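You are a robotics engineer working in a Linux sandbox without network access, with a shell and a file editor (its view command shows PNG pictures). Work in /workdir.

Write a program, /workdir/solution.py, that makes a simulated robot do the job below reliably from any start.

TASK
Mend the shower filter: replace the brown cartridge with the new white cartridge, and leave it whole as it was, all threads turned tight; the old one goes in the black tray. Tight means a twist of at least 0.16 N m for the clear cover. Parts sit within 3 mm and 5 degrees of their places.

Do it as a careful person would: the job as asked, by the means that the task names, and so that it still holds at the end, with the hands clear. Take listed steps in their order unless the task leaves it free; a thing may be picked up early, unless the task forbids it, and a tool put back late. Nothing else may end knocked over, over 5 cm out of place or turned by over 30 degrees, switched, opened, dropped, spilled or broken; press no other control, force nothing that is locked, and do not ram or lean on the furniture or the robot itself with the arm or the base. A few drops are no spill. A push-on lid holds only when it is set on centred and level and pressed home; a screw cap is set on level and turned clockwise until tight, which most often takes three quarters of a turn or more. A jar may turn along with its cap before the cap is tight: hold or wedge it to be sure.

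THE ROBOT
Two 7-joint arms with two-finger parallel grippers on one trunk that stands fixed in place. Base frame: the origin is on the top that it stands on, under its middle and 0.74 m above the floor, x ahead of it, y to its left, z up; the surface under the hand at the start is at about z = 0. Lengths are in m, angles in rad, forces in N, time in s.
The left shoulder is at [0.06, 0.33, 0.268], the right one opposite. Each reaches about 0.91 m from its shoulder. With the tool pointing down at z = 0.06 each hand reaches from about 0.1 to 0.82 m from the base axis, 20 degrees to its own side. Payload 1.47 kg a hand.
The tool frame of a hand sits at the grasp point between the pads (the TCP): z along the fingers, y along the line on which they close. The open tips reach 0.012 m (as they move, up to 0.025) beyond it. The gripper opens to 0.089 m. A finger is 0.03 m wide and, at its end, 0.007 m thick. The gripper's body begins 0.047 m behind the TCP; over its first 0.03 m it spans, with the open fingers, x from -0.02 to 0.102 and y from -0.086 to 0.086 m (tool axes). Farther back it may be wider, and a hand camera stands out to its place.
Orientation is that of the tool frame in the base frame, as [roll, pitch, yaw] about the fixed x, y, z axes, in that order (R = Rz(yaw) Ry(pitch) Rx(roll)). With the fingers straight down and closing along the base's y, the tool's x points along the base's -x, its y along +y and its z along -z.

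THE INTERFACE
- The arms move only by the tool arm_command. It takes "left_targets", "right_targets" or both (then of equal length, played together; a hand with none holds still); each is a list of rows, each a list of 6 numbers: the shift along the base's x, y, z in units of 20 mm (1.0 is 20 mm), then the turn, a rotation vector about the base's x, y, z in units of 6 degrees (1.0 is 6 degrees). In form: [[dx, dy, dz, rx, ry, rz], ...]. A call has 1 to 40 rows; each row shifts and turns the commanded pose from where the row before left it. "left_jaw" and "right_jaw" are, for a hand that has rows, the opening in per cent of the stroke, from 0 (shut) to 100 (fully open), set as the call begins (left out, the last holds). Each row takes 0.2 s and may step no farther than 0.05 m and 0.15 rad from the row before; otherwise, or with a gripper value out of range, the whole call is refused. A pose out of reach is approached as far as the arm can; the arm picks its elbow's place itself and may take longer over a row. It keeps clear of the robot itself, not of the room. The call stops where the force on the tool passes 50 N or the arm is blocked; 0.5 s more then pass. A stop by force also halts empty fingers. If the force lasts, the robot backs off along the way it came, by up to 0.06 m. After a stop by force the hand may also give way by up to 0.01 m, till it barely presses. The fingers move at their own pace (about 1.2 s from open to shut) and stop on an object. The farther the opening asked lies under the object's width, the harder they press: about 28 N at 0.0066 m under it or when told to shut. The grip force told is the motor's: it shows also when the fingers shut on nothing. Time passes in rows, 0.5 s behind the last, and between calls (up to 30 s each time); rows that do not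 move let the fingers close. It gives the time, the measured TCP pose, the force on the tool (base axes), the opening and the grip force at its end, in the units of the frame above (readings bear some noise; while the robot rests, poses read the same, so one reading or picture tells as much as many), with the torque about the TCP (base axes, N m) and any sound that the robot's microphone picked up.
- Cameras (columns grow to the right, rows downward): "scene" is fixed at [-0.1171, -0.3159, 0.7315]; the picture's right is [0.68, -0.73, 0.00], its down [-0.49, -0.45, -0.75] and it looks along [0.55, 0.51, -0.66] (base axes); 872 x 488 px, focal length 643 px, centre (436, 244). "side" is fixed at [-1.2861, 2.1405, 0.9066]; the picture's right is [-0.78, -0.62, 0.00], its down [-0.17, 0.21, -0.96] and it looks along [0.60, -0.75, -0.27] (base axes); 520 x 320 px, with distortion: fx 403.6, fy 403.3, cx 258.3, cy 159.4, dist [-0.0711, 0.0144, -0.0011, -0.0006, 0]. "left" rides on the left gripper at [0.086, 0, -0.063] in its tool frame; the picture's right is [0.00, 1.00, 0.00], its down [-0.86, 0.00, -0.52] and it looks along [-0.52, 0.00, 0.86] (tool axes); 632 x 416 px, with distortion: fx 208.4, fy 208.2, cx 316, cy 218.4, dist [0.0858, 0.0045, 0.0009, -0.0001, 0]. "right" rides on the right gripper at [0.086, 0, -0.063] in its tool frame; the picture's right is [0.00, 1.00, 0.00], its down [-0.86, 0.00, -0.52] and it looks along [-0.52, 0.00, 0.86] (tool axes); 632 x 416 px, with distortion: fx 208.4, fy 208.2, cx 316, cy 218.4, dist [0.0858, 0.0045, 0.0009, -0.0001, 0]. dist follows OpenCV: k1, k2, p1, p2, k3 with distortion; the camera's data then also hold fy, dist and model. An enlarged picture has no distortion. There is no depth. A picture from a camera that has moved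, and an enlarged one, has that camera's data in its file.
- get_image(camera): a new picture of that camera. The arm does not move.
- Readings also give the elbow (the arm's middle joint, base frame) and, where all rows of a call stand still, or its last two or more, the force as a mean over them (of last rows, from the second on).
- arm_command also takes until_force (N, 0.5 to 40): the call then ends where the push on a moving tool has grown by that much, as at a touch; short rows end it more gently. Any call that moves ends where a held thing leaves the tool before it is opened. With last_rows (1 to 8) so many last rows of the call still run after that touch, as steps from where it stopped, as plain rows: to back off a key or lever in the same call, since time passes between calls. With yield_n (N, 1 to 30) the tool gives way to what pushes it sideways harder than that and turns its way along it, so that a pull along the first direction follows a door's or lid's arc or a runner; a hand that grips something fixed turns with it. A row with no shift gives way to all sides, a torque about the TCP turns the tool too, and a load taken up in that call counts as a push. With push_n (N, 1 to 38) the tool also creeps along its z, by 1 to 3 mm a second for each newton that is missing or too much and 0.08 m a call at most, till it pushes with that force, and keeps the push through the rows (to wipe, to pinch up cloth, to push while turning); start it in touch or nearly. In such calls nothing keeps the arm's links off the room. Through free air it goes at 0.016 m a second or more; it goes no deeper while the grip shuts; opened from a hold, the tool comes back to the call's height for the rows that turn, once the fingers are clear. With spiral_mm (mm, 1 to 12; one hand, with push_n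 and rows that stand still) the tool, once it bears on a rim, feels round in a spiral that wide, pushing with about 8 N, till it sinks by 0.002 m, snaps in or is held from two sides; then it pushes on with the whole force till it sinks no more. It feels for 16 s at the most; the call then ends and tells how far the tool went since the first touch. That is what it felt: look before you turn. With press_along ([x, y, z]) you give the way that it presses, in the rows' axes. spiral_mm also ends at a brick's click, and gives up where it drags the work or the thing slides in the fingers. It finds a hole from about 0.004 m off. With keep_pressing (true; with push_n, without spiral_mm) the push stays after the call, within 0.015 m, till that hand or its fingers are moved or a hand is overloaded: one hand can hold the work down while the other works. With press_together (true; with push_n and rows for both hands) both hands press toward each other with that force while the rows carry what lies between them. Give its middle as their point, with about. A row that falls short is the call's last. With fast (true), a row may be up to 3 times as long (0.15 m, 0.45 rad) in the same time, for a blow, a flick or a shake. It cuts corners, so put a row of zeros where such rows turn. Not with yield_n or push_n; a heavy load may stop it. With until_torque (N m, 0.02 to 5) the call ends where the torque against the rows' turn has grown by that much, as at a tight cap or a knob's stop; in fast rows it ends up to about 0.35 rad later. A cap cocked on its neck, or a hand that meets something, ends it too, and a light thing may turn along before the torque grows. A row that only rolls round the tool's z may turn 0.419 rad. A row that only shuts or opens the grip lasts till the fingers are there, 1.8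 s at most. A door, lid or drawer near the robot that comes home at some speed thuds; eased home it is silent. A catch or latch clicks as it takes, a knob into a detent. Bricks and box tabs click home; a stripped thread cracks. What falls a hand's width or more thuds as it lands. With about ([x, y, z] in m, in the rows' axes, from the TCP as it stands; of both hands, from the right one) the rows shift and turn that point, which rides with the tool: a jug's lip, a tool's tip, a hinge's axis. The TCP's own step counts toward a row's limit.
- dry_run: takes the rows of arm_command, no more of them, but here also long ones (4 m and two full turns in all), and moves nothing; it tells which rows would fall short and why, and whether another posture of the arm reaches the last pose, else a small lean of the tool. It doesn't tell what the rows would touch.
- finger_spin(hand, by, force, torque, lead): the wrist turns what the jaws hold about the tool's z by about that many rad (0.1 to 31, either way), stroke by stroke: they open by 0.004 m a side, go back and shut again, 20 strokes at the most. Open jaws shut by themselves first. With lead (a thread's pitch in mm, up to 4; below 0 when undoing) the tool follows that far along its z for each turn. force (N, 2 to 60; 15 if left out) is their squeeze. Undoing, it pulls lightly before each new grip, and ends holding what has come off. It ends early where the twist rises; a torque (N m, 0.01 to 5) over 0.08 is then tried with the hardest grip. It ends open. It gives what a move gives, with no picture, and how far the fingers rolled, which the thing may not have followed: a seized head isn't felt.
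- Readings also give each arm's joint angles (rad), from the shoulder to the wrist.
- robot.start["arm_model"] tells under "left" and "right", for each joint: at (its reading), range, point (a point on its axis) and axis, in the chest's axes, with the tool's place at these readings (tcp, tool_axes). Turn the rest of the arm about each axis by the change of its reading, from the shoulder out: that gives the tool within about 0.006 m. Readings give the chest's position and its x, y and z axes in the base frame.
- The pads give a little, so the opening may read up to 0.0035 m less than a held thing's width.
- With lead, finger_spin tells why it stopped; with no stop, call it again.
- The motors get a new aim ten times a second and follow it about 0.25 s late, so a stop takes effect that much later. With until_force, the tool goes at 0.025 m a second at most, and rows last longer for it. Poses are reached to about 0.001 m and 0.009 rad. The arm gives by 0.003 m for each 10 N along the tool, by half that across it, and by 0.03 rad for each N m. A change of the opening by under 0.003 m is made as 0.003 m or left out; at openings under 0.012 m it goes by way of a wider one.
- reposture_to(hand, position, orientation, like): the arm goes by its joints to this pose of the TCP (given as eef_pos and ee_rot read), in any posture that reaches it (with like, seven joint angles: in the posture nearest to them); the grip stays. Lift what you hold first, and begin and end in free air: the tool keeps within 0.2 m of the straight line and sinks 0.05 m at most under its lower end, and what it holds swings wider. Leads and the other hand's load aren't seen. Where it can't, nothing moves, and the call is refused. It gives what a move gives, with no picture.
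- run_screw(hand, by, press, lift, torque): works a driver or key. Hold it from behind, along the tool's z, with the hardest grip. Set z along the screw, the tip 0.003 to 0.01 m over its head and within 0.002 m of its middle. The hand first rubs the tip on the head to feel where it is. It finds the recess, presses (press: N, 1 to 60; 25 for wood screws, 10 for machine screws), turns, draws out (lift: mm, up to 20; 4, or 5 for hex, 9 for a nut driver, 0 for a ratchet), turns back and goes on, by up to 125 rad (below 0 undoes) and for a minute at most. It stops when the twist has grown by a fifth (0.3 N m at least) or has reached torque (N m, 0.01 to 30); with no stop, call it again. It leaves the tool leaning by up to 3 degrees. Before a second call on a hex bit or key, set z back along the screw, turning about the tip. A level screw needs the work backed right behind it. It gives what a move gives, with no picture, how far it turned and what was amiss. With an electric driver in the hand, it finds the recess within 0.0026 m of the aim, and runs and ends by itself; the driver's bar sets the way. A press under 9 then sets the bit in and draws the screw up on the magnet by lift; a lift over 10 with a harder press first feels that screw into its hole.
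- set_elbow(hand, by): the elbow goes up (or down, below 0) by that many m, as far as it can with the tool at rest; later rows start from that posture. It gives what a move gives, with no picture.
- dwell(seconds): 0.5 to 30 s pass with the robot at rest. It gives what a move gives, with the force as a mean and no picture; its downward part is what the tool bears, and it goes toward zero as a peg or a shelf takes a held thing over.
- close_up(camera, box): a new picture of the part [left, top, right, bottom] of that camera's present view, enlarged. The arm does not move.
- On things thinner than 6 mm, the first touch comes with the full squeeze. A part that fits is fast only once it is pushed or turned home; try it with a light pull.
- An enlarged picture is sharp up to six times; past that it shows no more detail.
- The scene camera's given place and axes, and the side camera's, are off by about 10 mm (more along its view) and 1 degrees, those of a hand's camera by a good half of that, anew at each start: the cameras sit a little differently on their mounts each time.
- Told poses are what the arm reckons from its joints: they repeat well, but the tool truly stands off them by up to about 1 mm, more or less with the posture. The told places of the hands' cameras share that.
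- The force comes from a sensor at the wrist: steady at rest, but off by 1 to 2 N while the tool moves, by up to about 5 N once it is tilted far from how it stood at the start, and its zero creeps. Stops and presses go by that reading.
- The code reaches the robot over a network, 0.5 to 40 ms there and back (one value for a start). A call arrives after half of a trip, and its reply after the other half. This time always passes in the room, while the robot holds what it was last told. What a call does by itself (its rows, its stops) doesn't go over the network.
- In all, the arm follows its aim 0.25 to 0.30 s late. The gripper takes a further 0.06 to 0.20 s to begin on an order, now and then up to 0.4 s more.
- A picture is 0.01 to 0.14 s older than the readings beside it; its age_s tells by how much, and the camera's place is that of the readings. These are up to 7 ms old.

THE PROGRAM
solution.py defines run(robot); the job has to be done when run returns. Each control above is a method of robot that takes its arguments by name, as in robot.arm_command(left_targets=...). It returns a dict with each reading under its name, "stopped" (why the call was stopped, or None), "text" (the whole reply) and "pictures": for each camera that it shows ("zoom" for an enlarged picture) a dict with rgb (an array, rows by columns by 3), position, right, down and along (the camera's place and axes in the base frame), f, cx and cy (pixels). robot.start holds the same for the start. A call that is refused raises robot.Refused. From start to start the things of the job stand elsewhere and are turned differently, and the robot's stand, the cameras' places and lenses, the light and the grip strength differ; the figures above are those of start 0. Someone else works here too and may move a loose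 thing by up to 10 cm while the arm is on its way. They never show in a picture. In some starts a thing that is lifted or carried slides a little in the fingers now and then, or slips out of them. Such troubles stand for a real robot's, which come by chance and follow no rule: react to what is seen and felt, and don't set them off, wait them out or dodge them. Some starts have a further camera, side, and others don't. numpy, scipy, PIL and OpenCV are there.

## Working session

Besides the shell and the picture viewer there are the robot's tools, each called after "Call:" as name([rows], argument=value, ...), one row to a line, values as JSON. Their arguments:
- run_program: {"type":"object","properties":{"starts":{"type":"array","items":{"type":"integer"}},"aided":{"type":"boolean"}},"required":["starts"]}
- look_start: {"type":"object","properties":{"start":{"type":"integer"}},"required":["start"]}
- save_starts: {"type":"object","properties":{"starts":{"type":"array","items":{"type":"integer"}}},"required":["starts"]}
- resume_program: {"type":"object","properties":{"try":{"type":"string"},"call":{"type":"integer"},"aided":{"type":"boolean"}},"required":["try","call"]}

Start 0 reads:
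clock: 0.0
left_eef_pos: [0.4359, 0.3978, 0.3262]
left_ee_rot: [-3.141, 0.0, 3.142]
left_force: [0.1, 0.1, 0.0]
left_moment: [-0.01, 0.02, 0.0]
left_grip_width: 0.0888
left_finger_force: 0.0
left_joint angles: [-1.148, -0.496, 0.761, 2.079, 0.337, 1.443, 2.648]
left_elbow: [0.05, 0.2189, 0.5441]
right_eef_pos: [0.523, -0.0146, 0.303]
right_ee_rot: [-3.14, 0.001, 3.138]
right_force: [0.1, 0.2, -0.1]
right_moment: [-0.03, 0.01, 0.0]
right_grip_width: 0.0888
right_finger_force: 0.1
right_joint angles: [0.253, 0.309, 0.424, 1.459, -0.129, 1.4, -2.457]
right_elbow: [0.185, -0.2751, 0.5328]
chest position: [0.0002, -0.0001, 0.2679]
chest axes: [[1.0, 0.0, 0.0], [0.0, 1.0, 0.0], [0.0, 0.0, 1.0]]
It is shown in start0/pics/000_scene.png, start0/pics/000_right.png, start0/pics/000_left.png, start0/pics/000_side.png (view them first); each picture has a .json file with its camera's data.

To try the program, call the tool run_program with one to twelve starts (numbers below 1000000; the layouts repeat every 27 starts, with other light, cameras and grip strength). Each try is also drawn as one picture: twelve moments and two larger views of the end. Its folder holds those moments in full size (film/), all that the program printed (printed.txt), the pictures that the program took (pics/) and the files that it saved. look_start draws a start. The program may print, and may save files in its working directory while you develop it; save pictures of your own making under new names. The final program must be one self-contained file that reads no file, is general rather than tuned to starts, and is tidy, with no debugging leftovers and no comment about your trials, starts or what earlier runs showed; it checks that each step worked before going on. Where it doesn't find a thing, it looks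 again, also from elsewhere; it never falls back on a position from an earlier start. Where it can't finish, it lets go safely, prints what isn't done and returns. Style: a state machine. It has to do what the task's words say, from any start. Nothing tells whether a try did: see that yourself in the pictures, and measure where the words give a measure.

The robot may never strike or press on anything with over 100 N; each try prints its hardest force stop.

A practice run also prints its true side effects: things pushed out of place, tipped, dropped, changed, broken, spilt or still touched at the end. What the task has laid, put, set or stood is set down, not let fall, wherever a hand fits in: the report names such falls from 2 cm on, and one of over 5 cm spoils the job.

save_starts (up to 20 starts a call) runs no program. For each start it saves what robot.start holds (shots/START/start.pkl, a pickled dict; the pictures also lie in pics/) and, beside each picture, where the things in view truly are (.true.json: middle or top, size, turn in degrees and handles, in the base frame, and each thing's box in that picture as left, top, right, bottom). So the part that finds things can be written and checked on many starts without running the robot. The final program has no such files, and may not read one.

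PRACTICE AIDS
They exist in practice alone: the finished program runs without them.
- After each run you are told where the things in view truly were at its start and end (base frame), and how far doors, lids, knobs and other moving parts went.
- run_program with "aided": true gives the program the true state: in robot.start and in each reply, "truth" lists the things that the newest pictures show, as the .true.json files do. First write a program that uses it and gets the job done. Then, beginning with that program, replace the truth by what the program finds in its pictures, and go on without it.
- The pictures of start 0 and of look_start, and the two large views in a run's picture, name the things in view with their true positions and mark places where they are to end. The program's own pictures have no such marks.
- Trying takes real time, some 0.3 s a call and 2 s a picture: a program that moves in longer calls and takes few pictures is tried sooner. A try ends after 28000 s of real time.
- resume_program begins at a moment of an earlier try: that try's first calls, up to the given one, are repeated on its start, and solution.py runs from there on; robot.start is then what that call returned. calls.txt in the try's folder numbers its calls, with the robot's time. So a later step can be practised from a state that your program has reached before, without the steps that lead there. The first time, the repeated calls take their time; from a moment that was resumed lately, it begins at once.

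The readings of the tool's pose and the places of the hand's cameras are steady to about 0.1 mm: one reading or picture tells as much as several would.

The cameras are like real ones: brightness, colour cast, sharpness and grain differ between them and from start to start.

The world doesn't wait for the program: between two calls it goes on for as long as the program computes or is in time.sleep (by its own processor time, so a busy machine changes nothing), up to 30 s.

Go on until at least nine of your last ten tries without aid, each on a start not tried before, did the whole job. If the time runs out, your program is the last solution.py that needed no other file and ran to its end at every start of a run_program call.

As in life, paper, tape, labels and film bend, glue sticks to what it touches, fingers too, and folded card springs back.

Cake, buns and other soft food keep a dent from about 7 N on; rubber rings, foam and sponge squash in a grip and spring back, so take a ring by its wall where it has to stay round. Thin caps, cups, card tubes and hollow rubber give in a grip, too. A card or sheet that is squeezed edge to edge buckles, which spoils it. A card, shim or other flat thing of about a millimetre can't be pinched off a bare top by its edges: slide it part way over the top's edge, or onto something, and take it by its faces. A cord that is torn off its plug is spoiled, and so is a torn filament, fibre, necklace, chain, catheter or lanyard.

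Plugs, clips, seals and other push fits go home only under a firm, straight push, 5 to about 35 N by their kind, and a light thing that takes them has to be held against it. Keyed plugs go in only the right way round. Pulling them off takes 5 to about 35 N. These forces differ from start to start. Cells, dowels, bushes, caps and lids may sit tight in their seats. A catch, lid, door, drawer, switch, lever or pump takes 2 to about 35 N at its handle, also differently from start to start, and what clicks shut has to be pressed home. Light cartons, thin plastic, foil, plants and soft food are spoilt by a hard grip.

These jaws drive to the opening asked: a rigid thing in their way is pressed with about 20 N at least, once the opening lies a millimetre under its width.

```bash
cd /workdir; ls -laR . | head -50; cat start0/pics/*.json; nproc; free -g; python3 -c "import cv2, numpy, scipy; print(cv2.__version__, numpy.__version__, scipy.__version__)"
```

```text
.:
total 16
drwxr-xr-x  4 agent agent 4096 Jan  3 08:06 .
drwxr-xr-x 22 root  root  4096 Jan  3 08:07 ..
drwxr-xr-x  2 agent agent 4096 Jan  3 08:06 pics
drwxr-xr-x  3 agent agent 4096 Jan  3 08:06 start0

./pics:
total 8
drwxr-xr-x 2 agent agent 4096 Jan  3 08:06 .
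drwxr-xr-x 4 agent agent 4096 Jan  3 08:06 ..

./start0:
total 12
drwxr-xr-x 3 agent agent 4096 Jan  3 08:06 .
drwxr-xr-x 4 agent agent 4096 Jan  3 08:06 ..
drwxr-xr-x 2 agent agent 4096 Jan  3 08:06 pics

./start0/pics:
total 1660
drwxr-xr-x 2 agent agent   4096 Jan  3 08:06 .
drwxr-xr-x 3 agent agent   4096 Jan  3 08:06 ..
-rw-r--r-- 1 agent agent    275 Jan  1  1970 000_left.json
-rw-r--r-- 1 agent agent 335537 Jan  1  1970 000_left.png
-rw-r--r-- 1 agent agent    274 Jan  1  1970 000_right.json
-rw-r--r-- 1 agent agent 360732 Jan  1  1970 000_right.png
-rw-r--r-- 1 agent agent    200 Jan  1  1970 000_scene.json
-rw-r--r-- 1 agent agent 706523 Jan  1  1970 000_scene.png
-rw-r--r-- 1 agent agent    280 Jan  1  1970 000_side.json
-rw-r--r-- 1 agent agent 263615 Jan  1  1970 000_side.png
{"position": [0.3495, 0.3976, 0.3888], "right": [-0.0001, 1.0, -0.0016], "down": [0.8566, 0.0009, 0.5159], "along": [0.5159, -0.0013, -0.8566], "f": 208.4, "cx": 316.0, "cy": 218.4, "fy": 208.2, "dist": [0.0858, 0.0045, 0.0009, -0.0001, 0], "model": "radial", "age_s": 0.032}{"position": [0.4358, -0.0133, 0.367], "right": [0.0037, 1.0, -0.0024], "down": [0.8561, -0.0019, 0.5169], "along": [0.5169, -0.004, -0.8561], "f": 208.4, "cx": 316.0, "cy": 218.4, "fy": 208.2, "dist": [0.0858, 0.0045, 0.0009, -0.0001, 0], "model": "radial", "age_s": 0.022}{"position": [-0.1171, -0.3159, 0.7315], "right": [0.6796, -0.7336, 0.0], "down": [-0.4872, -0.4513, -0.7476], "along": [0.5485, 0.5081, -0.6641], "f": 642.8, "cx": 436.0, "cy": 244.0, "age_s": 0.098}{"position": [-1.2861, 2.1405, 0.9066], "right": [-0.7817, -0.6237, 0.0], "down": [-0.1683, 0.2109, -0.9629], "along": [0.6006, -0.7527, -0.2698], "f": 403.6, "cx": 258.3, "cy": 159.4, "fy": 403.3, "dist": [-0.0711, 0.0144, -0.0011, -0.0006, 0], "model":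 "radial", "age_s": 0.078}2
               total        used        free      shared  buff/cache   available
Mem:               3           0           3           0           0           3
Swap:              0           0           0
4.12.0 2.3.5 1.16.1
```

View /workdir/start0/pics/000_scene.png

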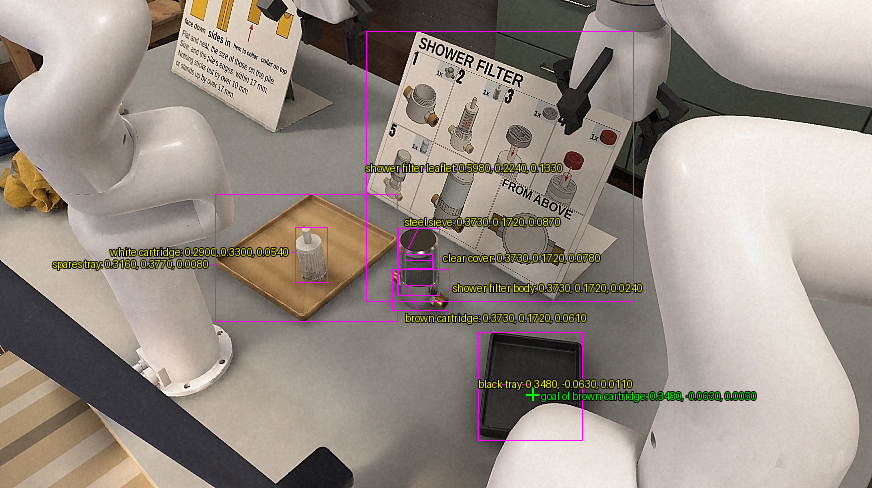

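View /workdir/start0/pics/000_right.png

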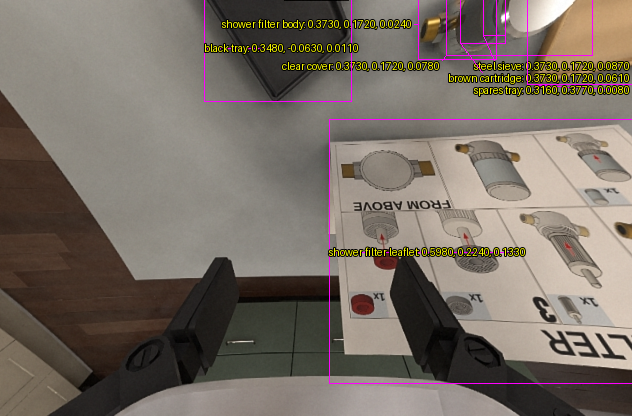

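View /workdir/start0/pics/000_left.png

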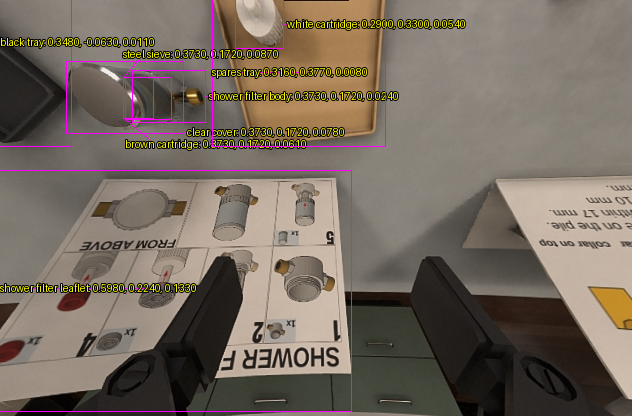

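View /workdir/start0/pics/000_side.png

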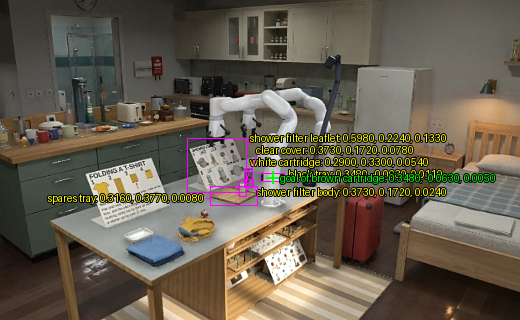

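Call:
save_starts(starts=[0,1,2,3,4,5,6,7,8,9,10,11,12,13,14,15,16,17,18,19])

```text
shots/0: start.pkl, pics/000_scene.true.json, pics/000_right.true.json, pics/000_left.true.json, pics/000_side.true.json
shots/1: start.pkl, pics/000_scene.true.json, pics/000_right.true.json, pics/000_left.true.json, pics/000_side.true.json
shots/2: start.pkl, pics/000_scene.true.json, pics/000_right.true.json, pics/000_left.true.json, pics/000_side.true.json
shots/3: start.pkl, pics/000_scene.true.json, pics/000_right.true.json, pics/000_left.true.json, pics/000_side.true.json
shots/4: start.pkl, pics/000_scene.true.json, pics/000_right.true.json, pics/000_left.true.json, pics/000_side.true.json
shots/5: start.pkl, pics/000_scene.true.json, pics/000_right.true.json, pics/000_left.true.json, pics/000_side.true.json
shots/6: start.pkl, pics/000_scene.true.json, pics/000_right.true.json, pics/000_left.true.json, pics/000_side.true.json
shots/7: start.pkl, pics/000_scene.true.json, pics/000_right.true.json, pics/000_left.true.json, pics/000_side.true.json
shots/8: start.pkl, pics/000_scene.true.json, pics/000_right.true.json, pics/000_left.true.json, pics/000_side.true.json
shots/9: start.pkl, pics/000_scene.true.json, pics/000_right.true.json, pics/000_left.true.json, pics/000_side.true.json
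shots/10: start.pkl, pics/000_scene.true.json, pics/000_right.true.json, pics/000_left.true.json, pics/000_side.true.json
shots/11: start.pkl, pics/000_scene.true.json, pics/000_right.true.json, pics/000_left.true.json, pics/000_side.true.json
shots/12: start.pkl, pics/000_scene.true.json, pics/000_right.true.json, pics/000_left.true.json, pics/000_side.true.json
shots/13: start.pkl, pics/000_scene.true.json, pics/000_right.true.json, pics/000_left.true.json, pics/000_side.true.json
shots/14: start.pkl, pics/000_scene.true.json, pics/000_right.true.json, pics/000_left.true.json, pics/000_side.true.json
shots/15: start.pkl, pics/000_scene.true.json, pics/000_right.true.json, pics/000_left.true.json, pics/000_side.true.json
shots/16: start.pkl, pics/000_scene.true.json, pics/000_right.true.json, pics/000_left.true.json, pics/000_side.true.json
shots/17: start.pkl, pics/000_scene.true.json, pics/000_right.true.json, pics/000_left.true.json, pics/000_side.true.json
shots/18: start.pkl, pics/000_scene.true.json, pics/000_right.true.json, pics/000_left.true.json, pics/000_side.true.json
shots/19: start.pkl, pics/000_scene.true.json, pics/000_right.true.json, pics/000_left.true.json, pics/000_side.true.json
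```

Call:
save_starts(starts=[20,21,22,23,24,25,26])

```text
shots/20: start.pkl, pics/000_scene.true.json, pics/000_right.true.json, pics/000_left.true.json, pics/000_side.true.json
shots/21: start.pkl, pics/000_scene.true.json, pics/000_right.true.json, pics/000_left.true.json, pics/000_side.true.json
shots/22: start.pkl, pics/000_scene.true.json, pics/000_right.true.json, pics/000_left.true.json, pics/000_side.true.json
shots/23: start.pkl, pics/000_scene.true.json, pics/000_right.true.json, pics/000_left.true.json, pics/000_side.true.json
shots/24: start.pkl, pics/000_scene.true.json, pics/000_right.true.json, pics/000_left.true.json, pics/000_side.true.json
shots/25: start.pkl, pics/000_scene.true.json, pics/000_right.true.json, pics/000_left.true.json, pics/000_side.true.json
shots/26: start.pkl, pics/000_scene.true.json, pics/000_right.true.json, pics/000_left.true.json, pics/000_side.true.json
```

```bash
cd /workdir; ls shots/0 shots/0/pics; cat shots/0/pics/000_scene.true.json; echo; python3 -c "
import pickle
d=pickle.load(open('shots/0/start.pkl','rb'))
for k,v in d.items():
    if k=='pictures':
        for c,p in v.items(): print(c,{a:(b if a!='rgb' else b.shape) for a,b in p.items()})
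    else: print(k,':',v)
"
```

```text
shots/0:
pics
start.pkl

shots/0/pics:
000_left.json
000_left.png
000_left.true.json
000_right.json
000_right.png
000_right.true.json
000_scene.json
000_scene.png
000_scene.true.json
000_side.json
000_side.png
000_side.true.json
{"time_s": 0.0, "things": [{"name": "shower filter body", "centre": [0.373, 0.172, 0.024], "size": [0.098, 0.058, 0.047], "yaw": -86.0, "tilt": 0, "foot_top_z": [0.0, 0.047], "box": [392, 269, 449, 310]}, {"name": "white cartridge", "centre": [0.29, 0.33, 0.054], "size": [0.04, 0.04, 0.097], "yaw": -84.0, "tilt": 0, "foot_top_z": [0.005, 0.102], "box": [295, 227, 327, 282]}, {"name": "steel sieve", "centre": [0.373, 0.172, 0.087], "size": [0.04, 0.04, 0.01], "yaw": -86.0, "tilt": 0, "foot_top_z": [0.082, 0.092], "box": [405, 254, 432, 268]}, {"name": "clear cover", "centre": [0.373, 0.172, 0.078], "size": [0.058, 0.058, 0.085], "yaw": -86.0, "tilt": 0, "foot_top_z": [0.035, 0.12], "box": [398, 228, 439, 295]}, {"name": "brown cartridge", "centre": [0.373, 0.172, 0.061], "size": [0.04, 0.04, 0.097], "yaw": -86.0, "tilt": 0, "foot_top_z": [0.012, 0.109], "box": [405, 260, 433, 285]}, {"name": "black tray", "top": [0.348, -0.063, 0.005], "size": [0.114, 0.144], "yaw": -57.0}, {"name": "shower filter leaflet", "centre": [0.598, 0.224, 0.133], "size": [0.42, 0.193, 0.265], "yaw": -89.0, "tilt": 0, "foot_top_z": [0.0, 0.265], "box": [366, 31, 633, 301]}, {"name": "spares tray", "centre": [0.316, 0.377, 0.008], "size": [0.21, 0.225, 0.016], "yaw": -84.0, "tilt": 0, "foot_top_z": [0.0, 0.016], "box": [215, 194, 397, 321]}, {"name": "black tray", "centre": [0.348, -0.063, 0.011], "size": [0.13, 0.16, 0.022], "yaw": -57.0, "tilt": 0, "foot_top_z": [0.0, 0.022], "box": [478, 332, 582, 440]}]}
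stopped : None
text : clock: 0.0
left_eef_pos: [0.4359, 0.3978, 0.3262]
left_ee_rot: [-3.141, 0.0, 3.142]
left_force: [0.1, 0.1, 0.0]
left_moment: [-0.01, 0.02, 0.0]
left_grip_width: 0.0888
left_finger_force: 0.0
left_joint angles: [-1.148, -0.496, 0.761, 2.079, 0.337, 1.443, 2.648]
left_elbow: [0.05, 0.2189, 0.5441]
right_eef_pos: [0.523, -0.0146, 0.303]
right_ee_rot: [-3.14, 0.001, 3.138]
right_force: [0.1, 0.2, -0.1]
right_moment: [-0.03, 0.01, 0.0]
right_grip_width: 0.0888
right_finger_force: 0.1
right_joint angles: [0.253, 0.309, 0.424, 1.459, -0.129, 1.4, -2.457]
right_elbow: [0.185, -0.2751, 0.5328]
chest position: [0.0002, -0.0001, 0.2679]
chest axes: [[1.0, 0.0, 0.0], [0.0, 1.0, 0.0], [0.0, 0.0, 1.0]]
clock : 0.0
left_eef_pos : [0.4359, 0.3978, 0.3262]
left_ee_rot : [-3.141, 0.0, 3.142]
left_force : [0.1, 0.1, 0.0]
left_moment : [-0.01, 0.02, 0.0]
left_grip_width : 0.0888
left_finger_force : 0.0
left_joint angles : [-1.148, -0.496, 0.761, 2.079, 0.337, 1.443, 2.648]
left_elbow : [0.05, 0.2189, 0.5441]
right_eef_pos : [0.523, -0.0146, 0.303]
right_ee_rot : [-3.14, 0.001, 3.138]
right_force : [0.1, 0.2, -0.1]
right_moment : [-0.03, 0.01, 0.0]
right_grip_width : 0.0888
right_finger_force : 0.1
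right_joint angles : [0.253, 0.309, 0.424, 1.459, -0.129, 1.4, -2.457]
right_elbow : [0.185, -0.2751, 0.5328]
chest position : [0.0002, -0.0001, 0.2679]
chest axes : [[1.0, 0.0, 0.0], [0.0, 1.0, 0.0], [0.0, 0.0, 1.0]]
scene {'position': array([-0.1171, -0.3159,  0.7315]), 'right': array([ 0.6796, -0.7336,  0.    ]), 'down': array([-0.4872, -0.4513, -0.7476]), 'along': array([ 0.5485,  0.5081, -0.6641]), 'f': 642.8, 'cx': 436.0, 'cy': 244.0, 'age_s': 0.098, 'rgb': (488, 872, 3)}
right {'position': array([ 0.4358, -0.0133,  0.367 ]), 'right': array([ 0.0037,  1.    , -0.0024]), 'down': array([ 0.8561, -0.0019,  0.5169]), 'along': array([ 0.5169, -0.004 , -0.8561]), 'f': 208.4, 'cx': 316.0, 'cy': 218.4, 'fy': 208.2, 'dist': array([ 0.0858,  0.0045,  0.0009, -0.0001,  0.    ]), 'model': 'radial', 'age_s': 0.022, 'rgb': (416, 632, 3)}
left {'position': array([0.3495, 0.3976, 0.3888]), 'right': array([-1.0e-04,  1.0e+00, -1.6e-03]), 'down': array([0.8566, 0.0009, 0.5159]), 'along': array([ 0.5159, -0.0013, -0.8566]), 'f': 208.4, 'cx': 316.0, 'cy': 218.4, 'fy': 208.2, 'dist': array([ 0.0858,  0.0045,  0.0009, -0.0001,  0.    ]), 'model': 'radial', 'age_s': 0.032, 'rgb': (416, 632, 3)}
side {'position': array([-1.2861,  2.1405,  0.9066]), 'right': array([-0.7817, -0.6237,  0.    ]), 'down': array([-0.1683,  0.2109, -0.9629]), 'along': array([ 0.6006, -0.7527, -0.2698]), 'f': 403.6, 'cx': 258.3, 'cy': 159.4, 'fy': 403.3, 'dist': array([-0.0711,  0.0144, -0.0011, -0.0006,  0.    ]), 'model': 'radial', 'age_s': 0.078, 'rgb': (320, 520, 3)}
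arm_model : {'left': {'at': [-1.1486, -0.49532, 0.76166, 2.07851, 0.33755, 1.44321, 2.64679], 'range': [[-3.05433, 3.05433], [-2.02458, 2.05949], [-3.05433, 3.05433], [-0.05236, 3.15905], [-3.05433, 3.05433], [-1.65806, 3.10669], [-3.05433, 3.05433]], 'point': [[0.06, 0.33, 0.0], [0.06, 0.33, 0.0], [0.0029, 0.203, 0.2578], [0.0497, 0.2186, 0.2759], [0.369, 0.3619, 0.3049], [0.369, 0.3619, 0.3049], [0.4359, 0.398, 0.2079]], 'axis': [[0.0, 0.0, -1.0], [-0.9122, 0.4098, 0.0], [0.1948, 0.4335, -0.8798], [-0.4114, 0.8504, 0.328], [-0.8728, -0.4713, 0.1272], [-0.4752, 0.8799, -0.0005], [-0.0002, 0.0005, 1.0]], 'slides': [False, False, False, False, False, False, False], 'tcp': [0.4359, 0.3979, 0.0581], 'tool_axes': [[-1.0, -0.0004, -0.0002], [-0.0004, 1.0, -0.0005], [0.0002, -0.0005, -1.0]]}, 'right': {'at': [0.25377, 0.30962, 0.42342, 1.45979, -0.12915, 1.3994, -2.4569], 'range': [[-3.05433, 3.05433], [-2.02458, 2.05949], [-3.05433, 3.05433], [-0.05236, 3.15905], [-3.05433, 3.05433], [-1.65806, 3.10669], [-3.05433, 3.05433]], 'point': [[0.06, -0.33, 0.0], [0.06, -0.33, 0.0], [0.1464, -0.3076, 0.2791], [0.1851, -0.2753, 0.2645], [0.4637, -0.0621, 0.2819], [0.4637, -0.0621, 0.2819], [0.5228, -0.0144, 0.1849]], 'axis': [[0.0, 0.0, 1.0], [-0.2511, 0.968, 0.0], [0.2949, 0.0765, 0.9525], [-0.6077, 0.7842, 0.1252], [0.7655, 0.6204, -0.1705], [-0.6299, 0.7767, -0.0017], [0.001, -0.0013, -1.0]], 'slides': [False, False, False, False, False, False, False], 'tcp': [0.523, -0.0146, 0.0351], 'tool_axes': [[-1.0, 0.0033, -0.001], [0.0033, 1.0, -0.0013], [0.001, -0.0013, -1.0]]}}
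```

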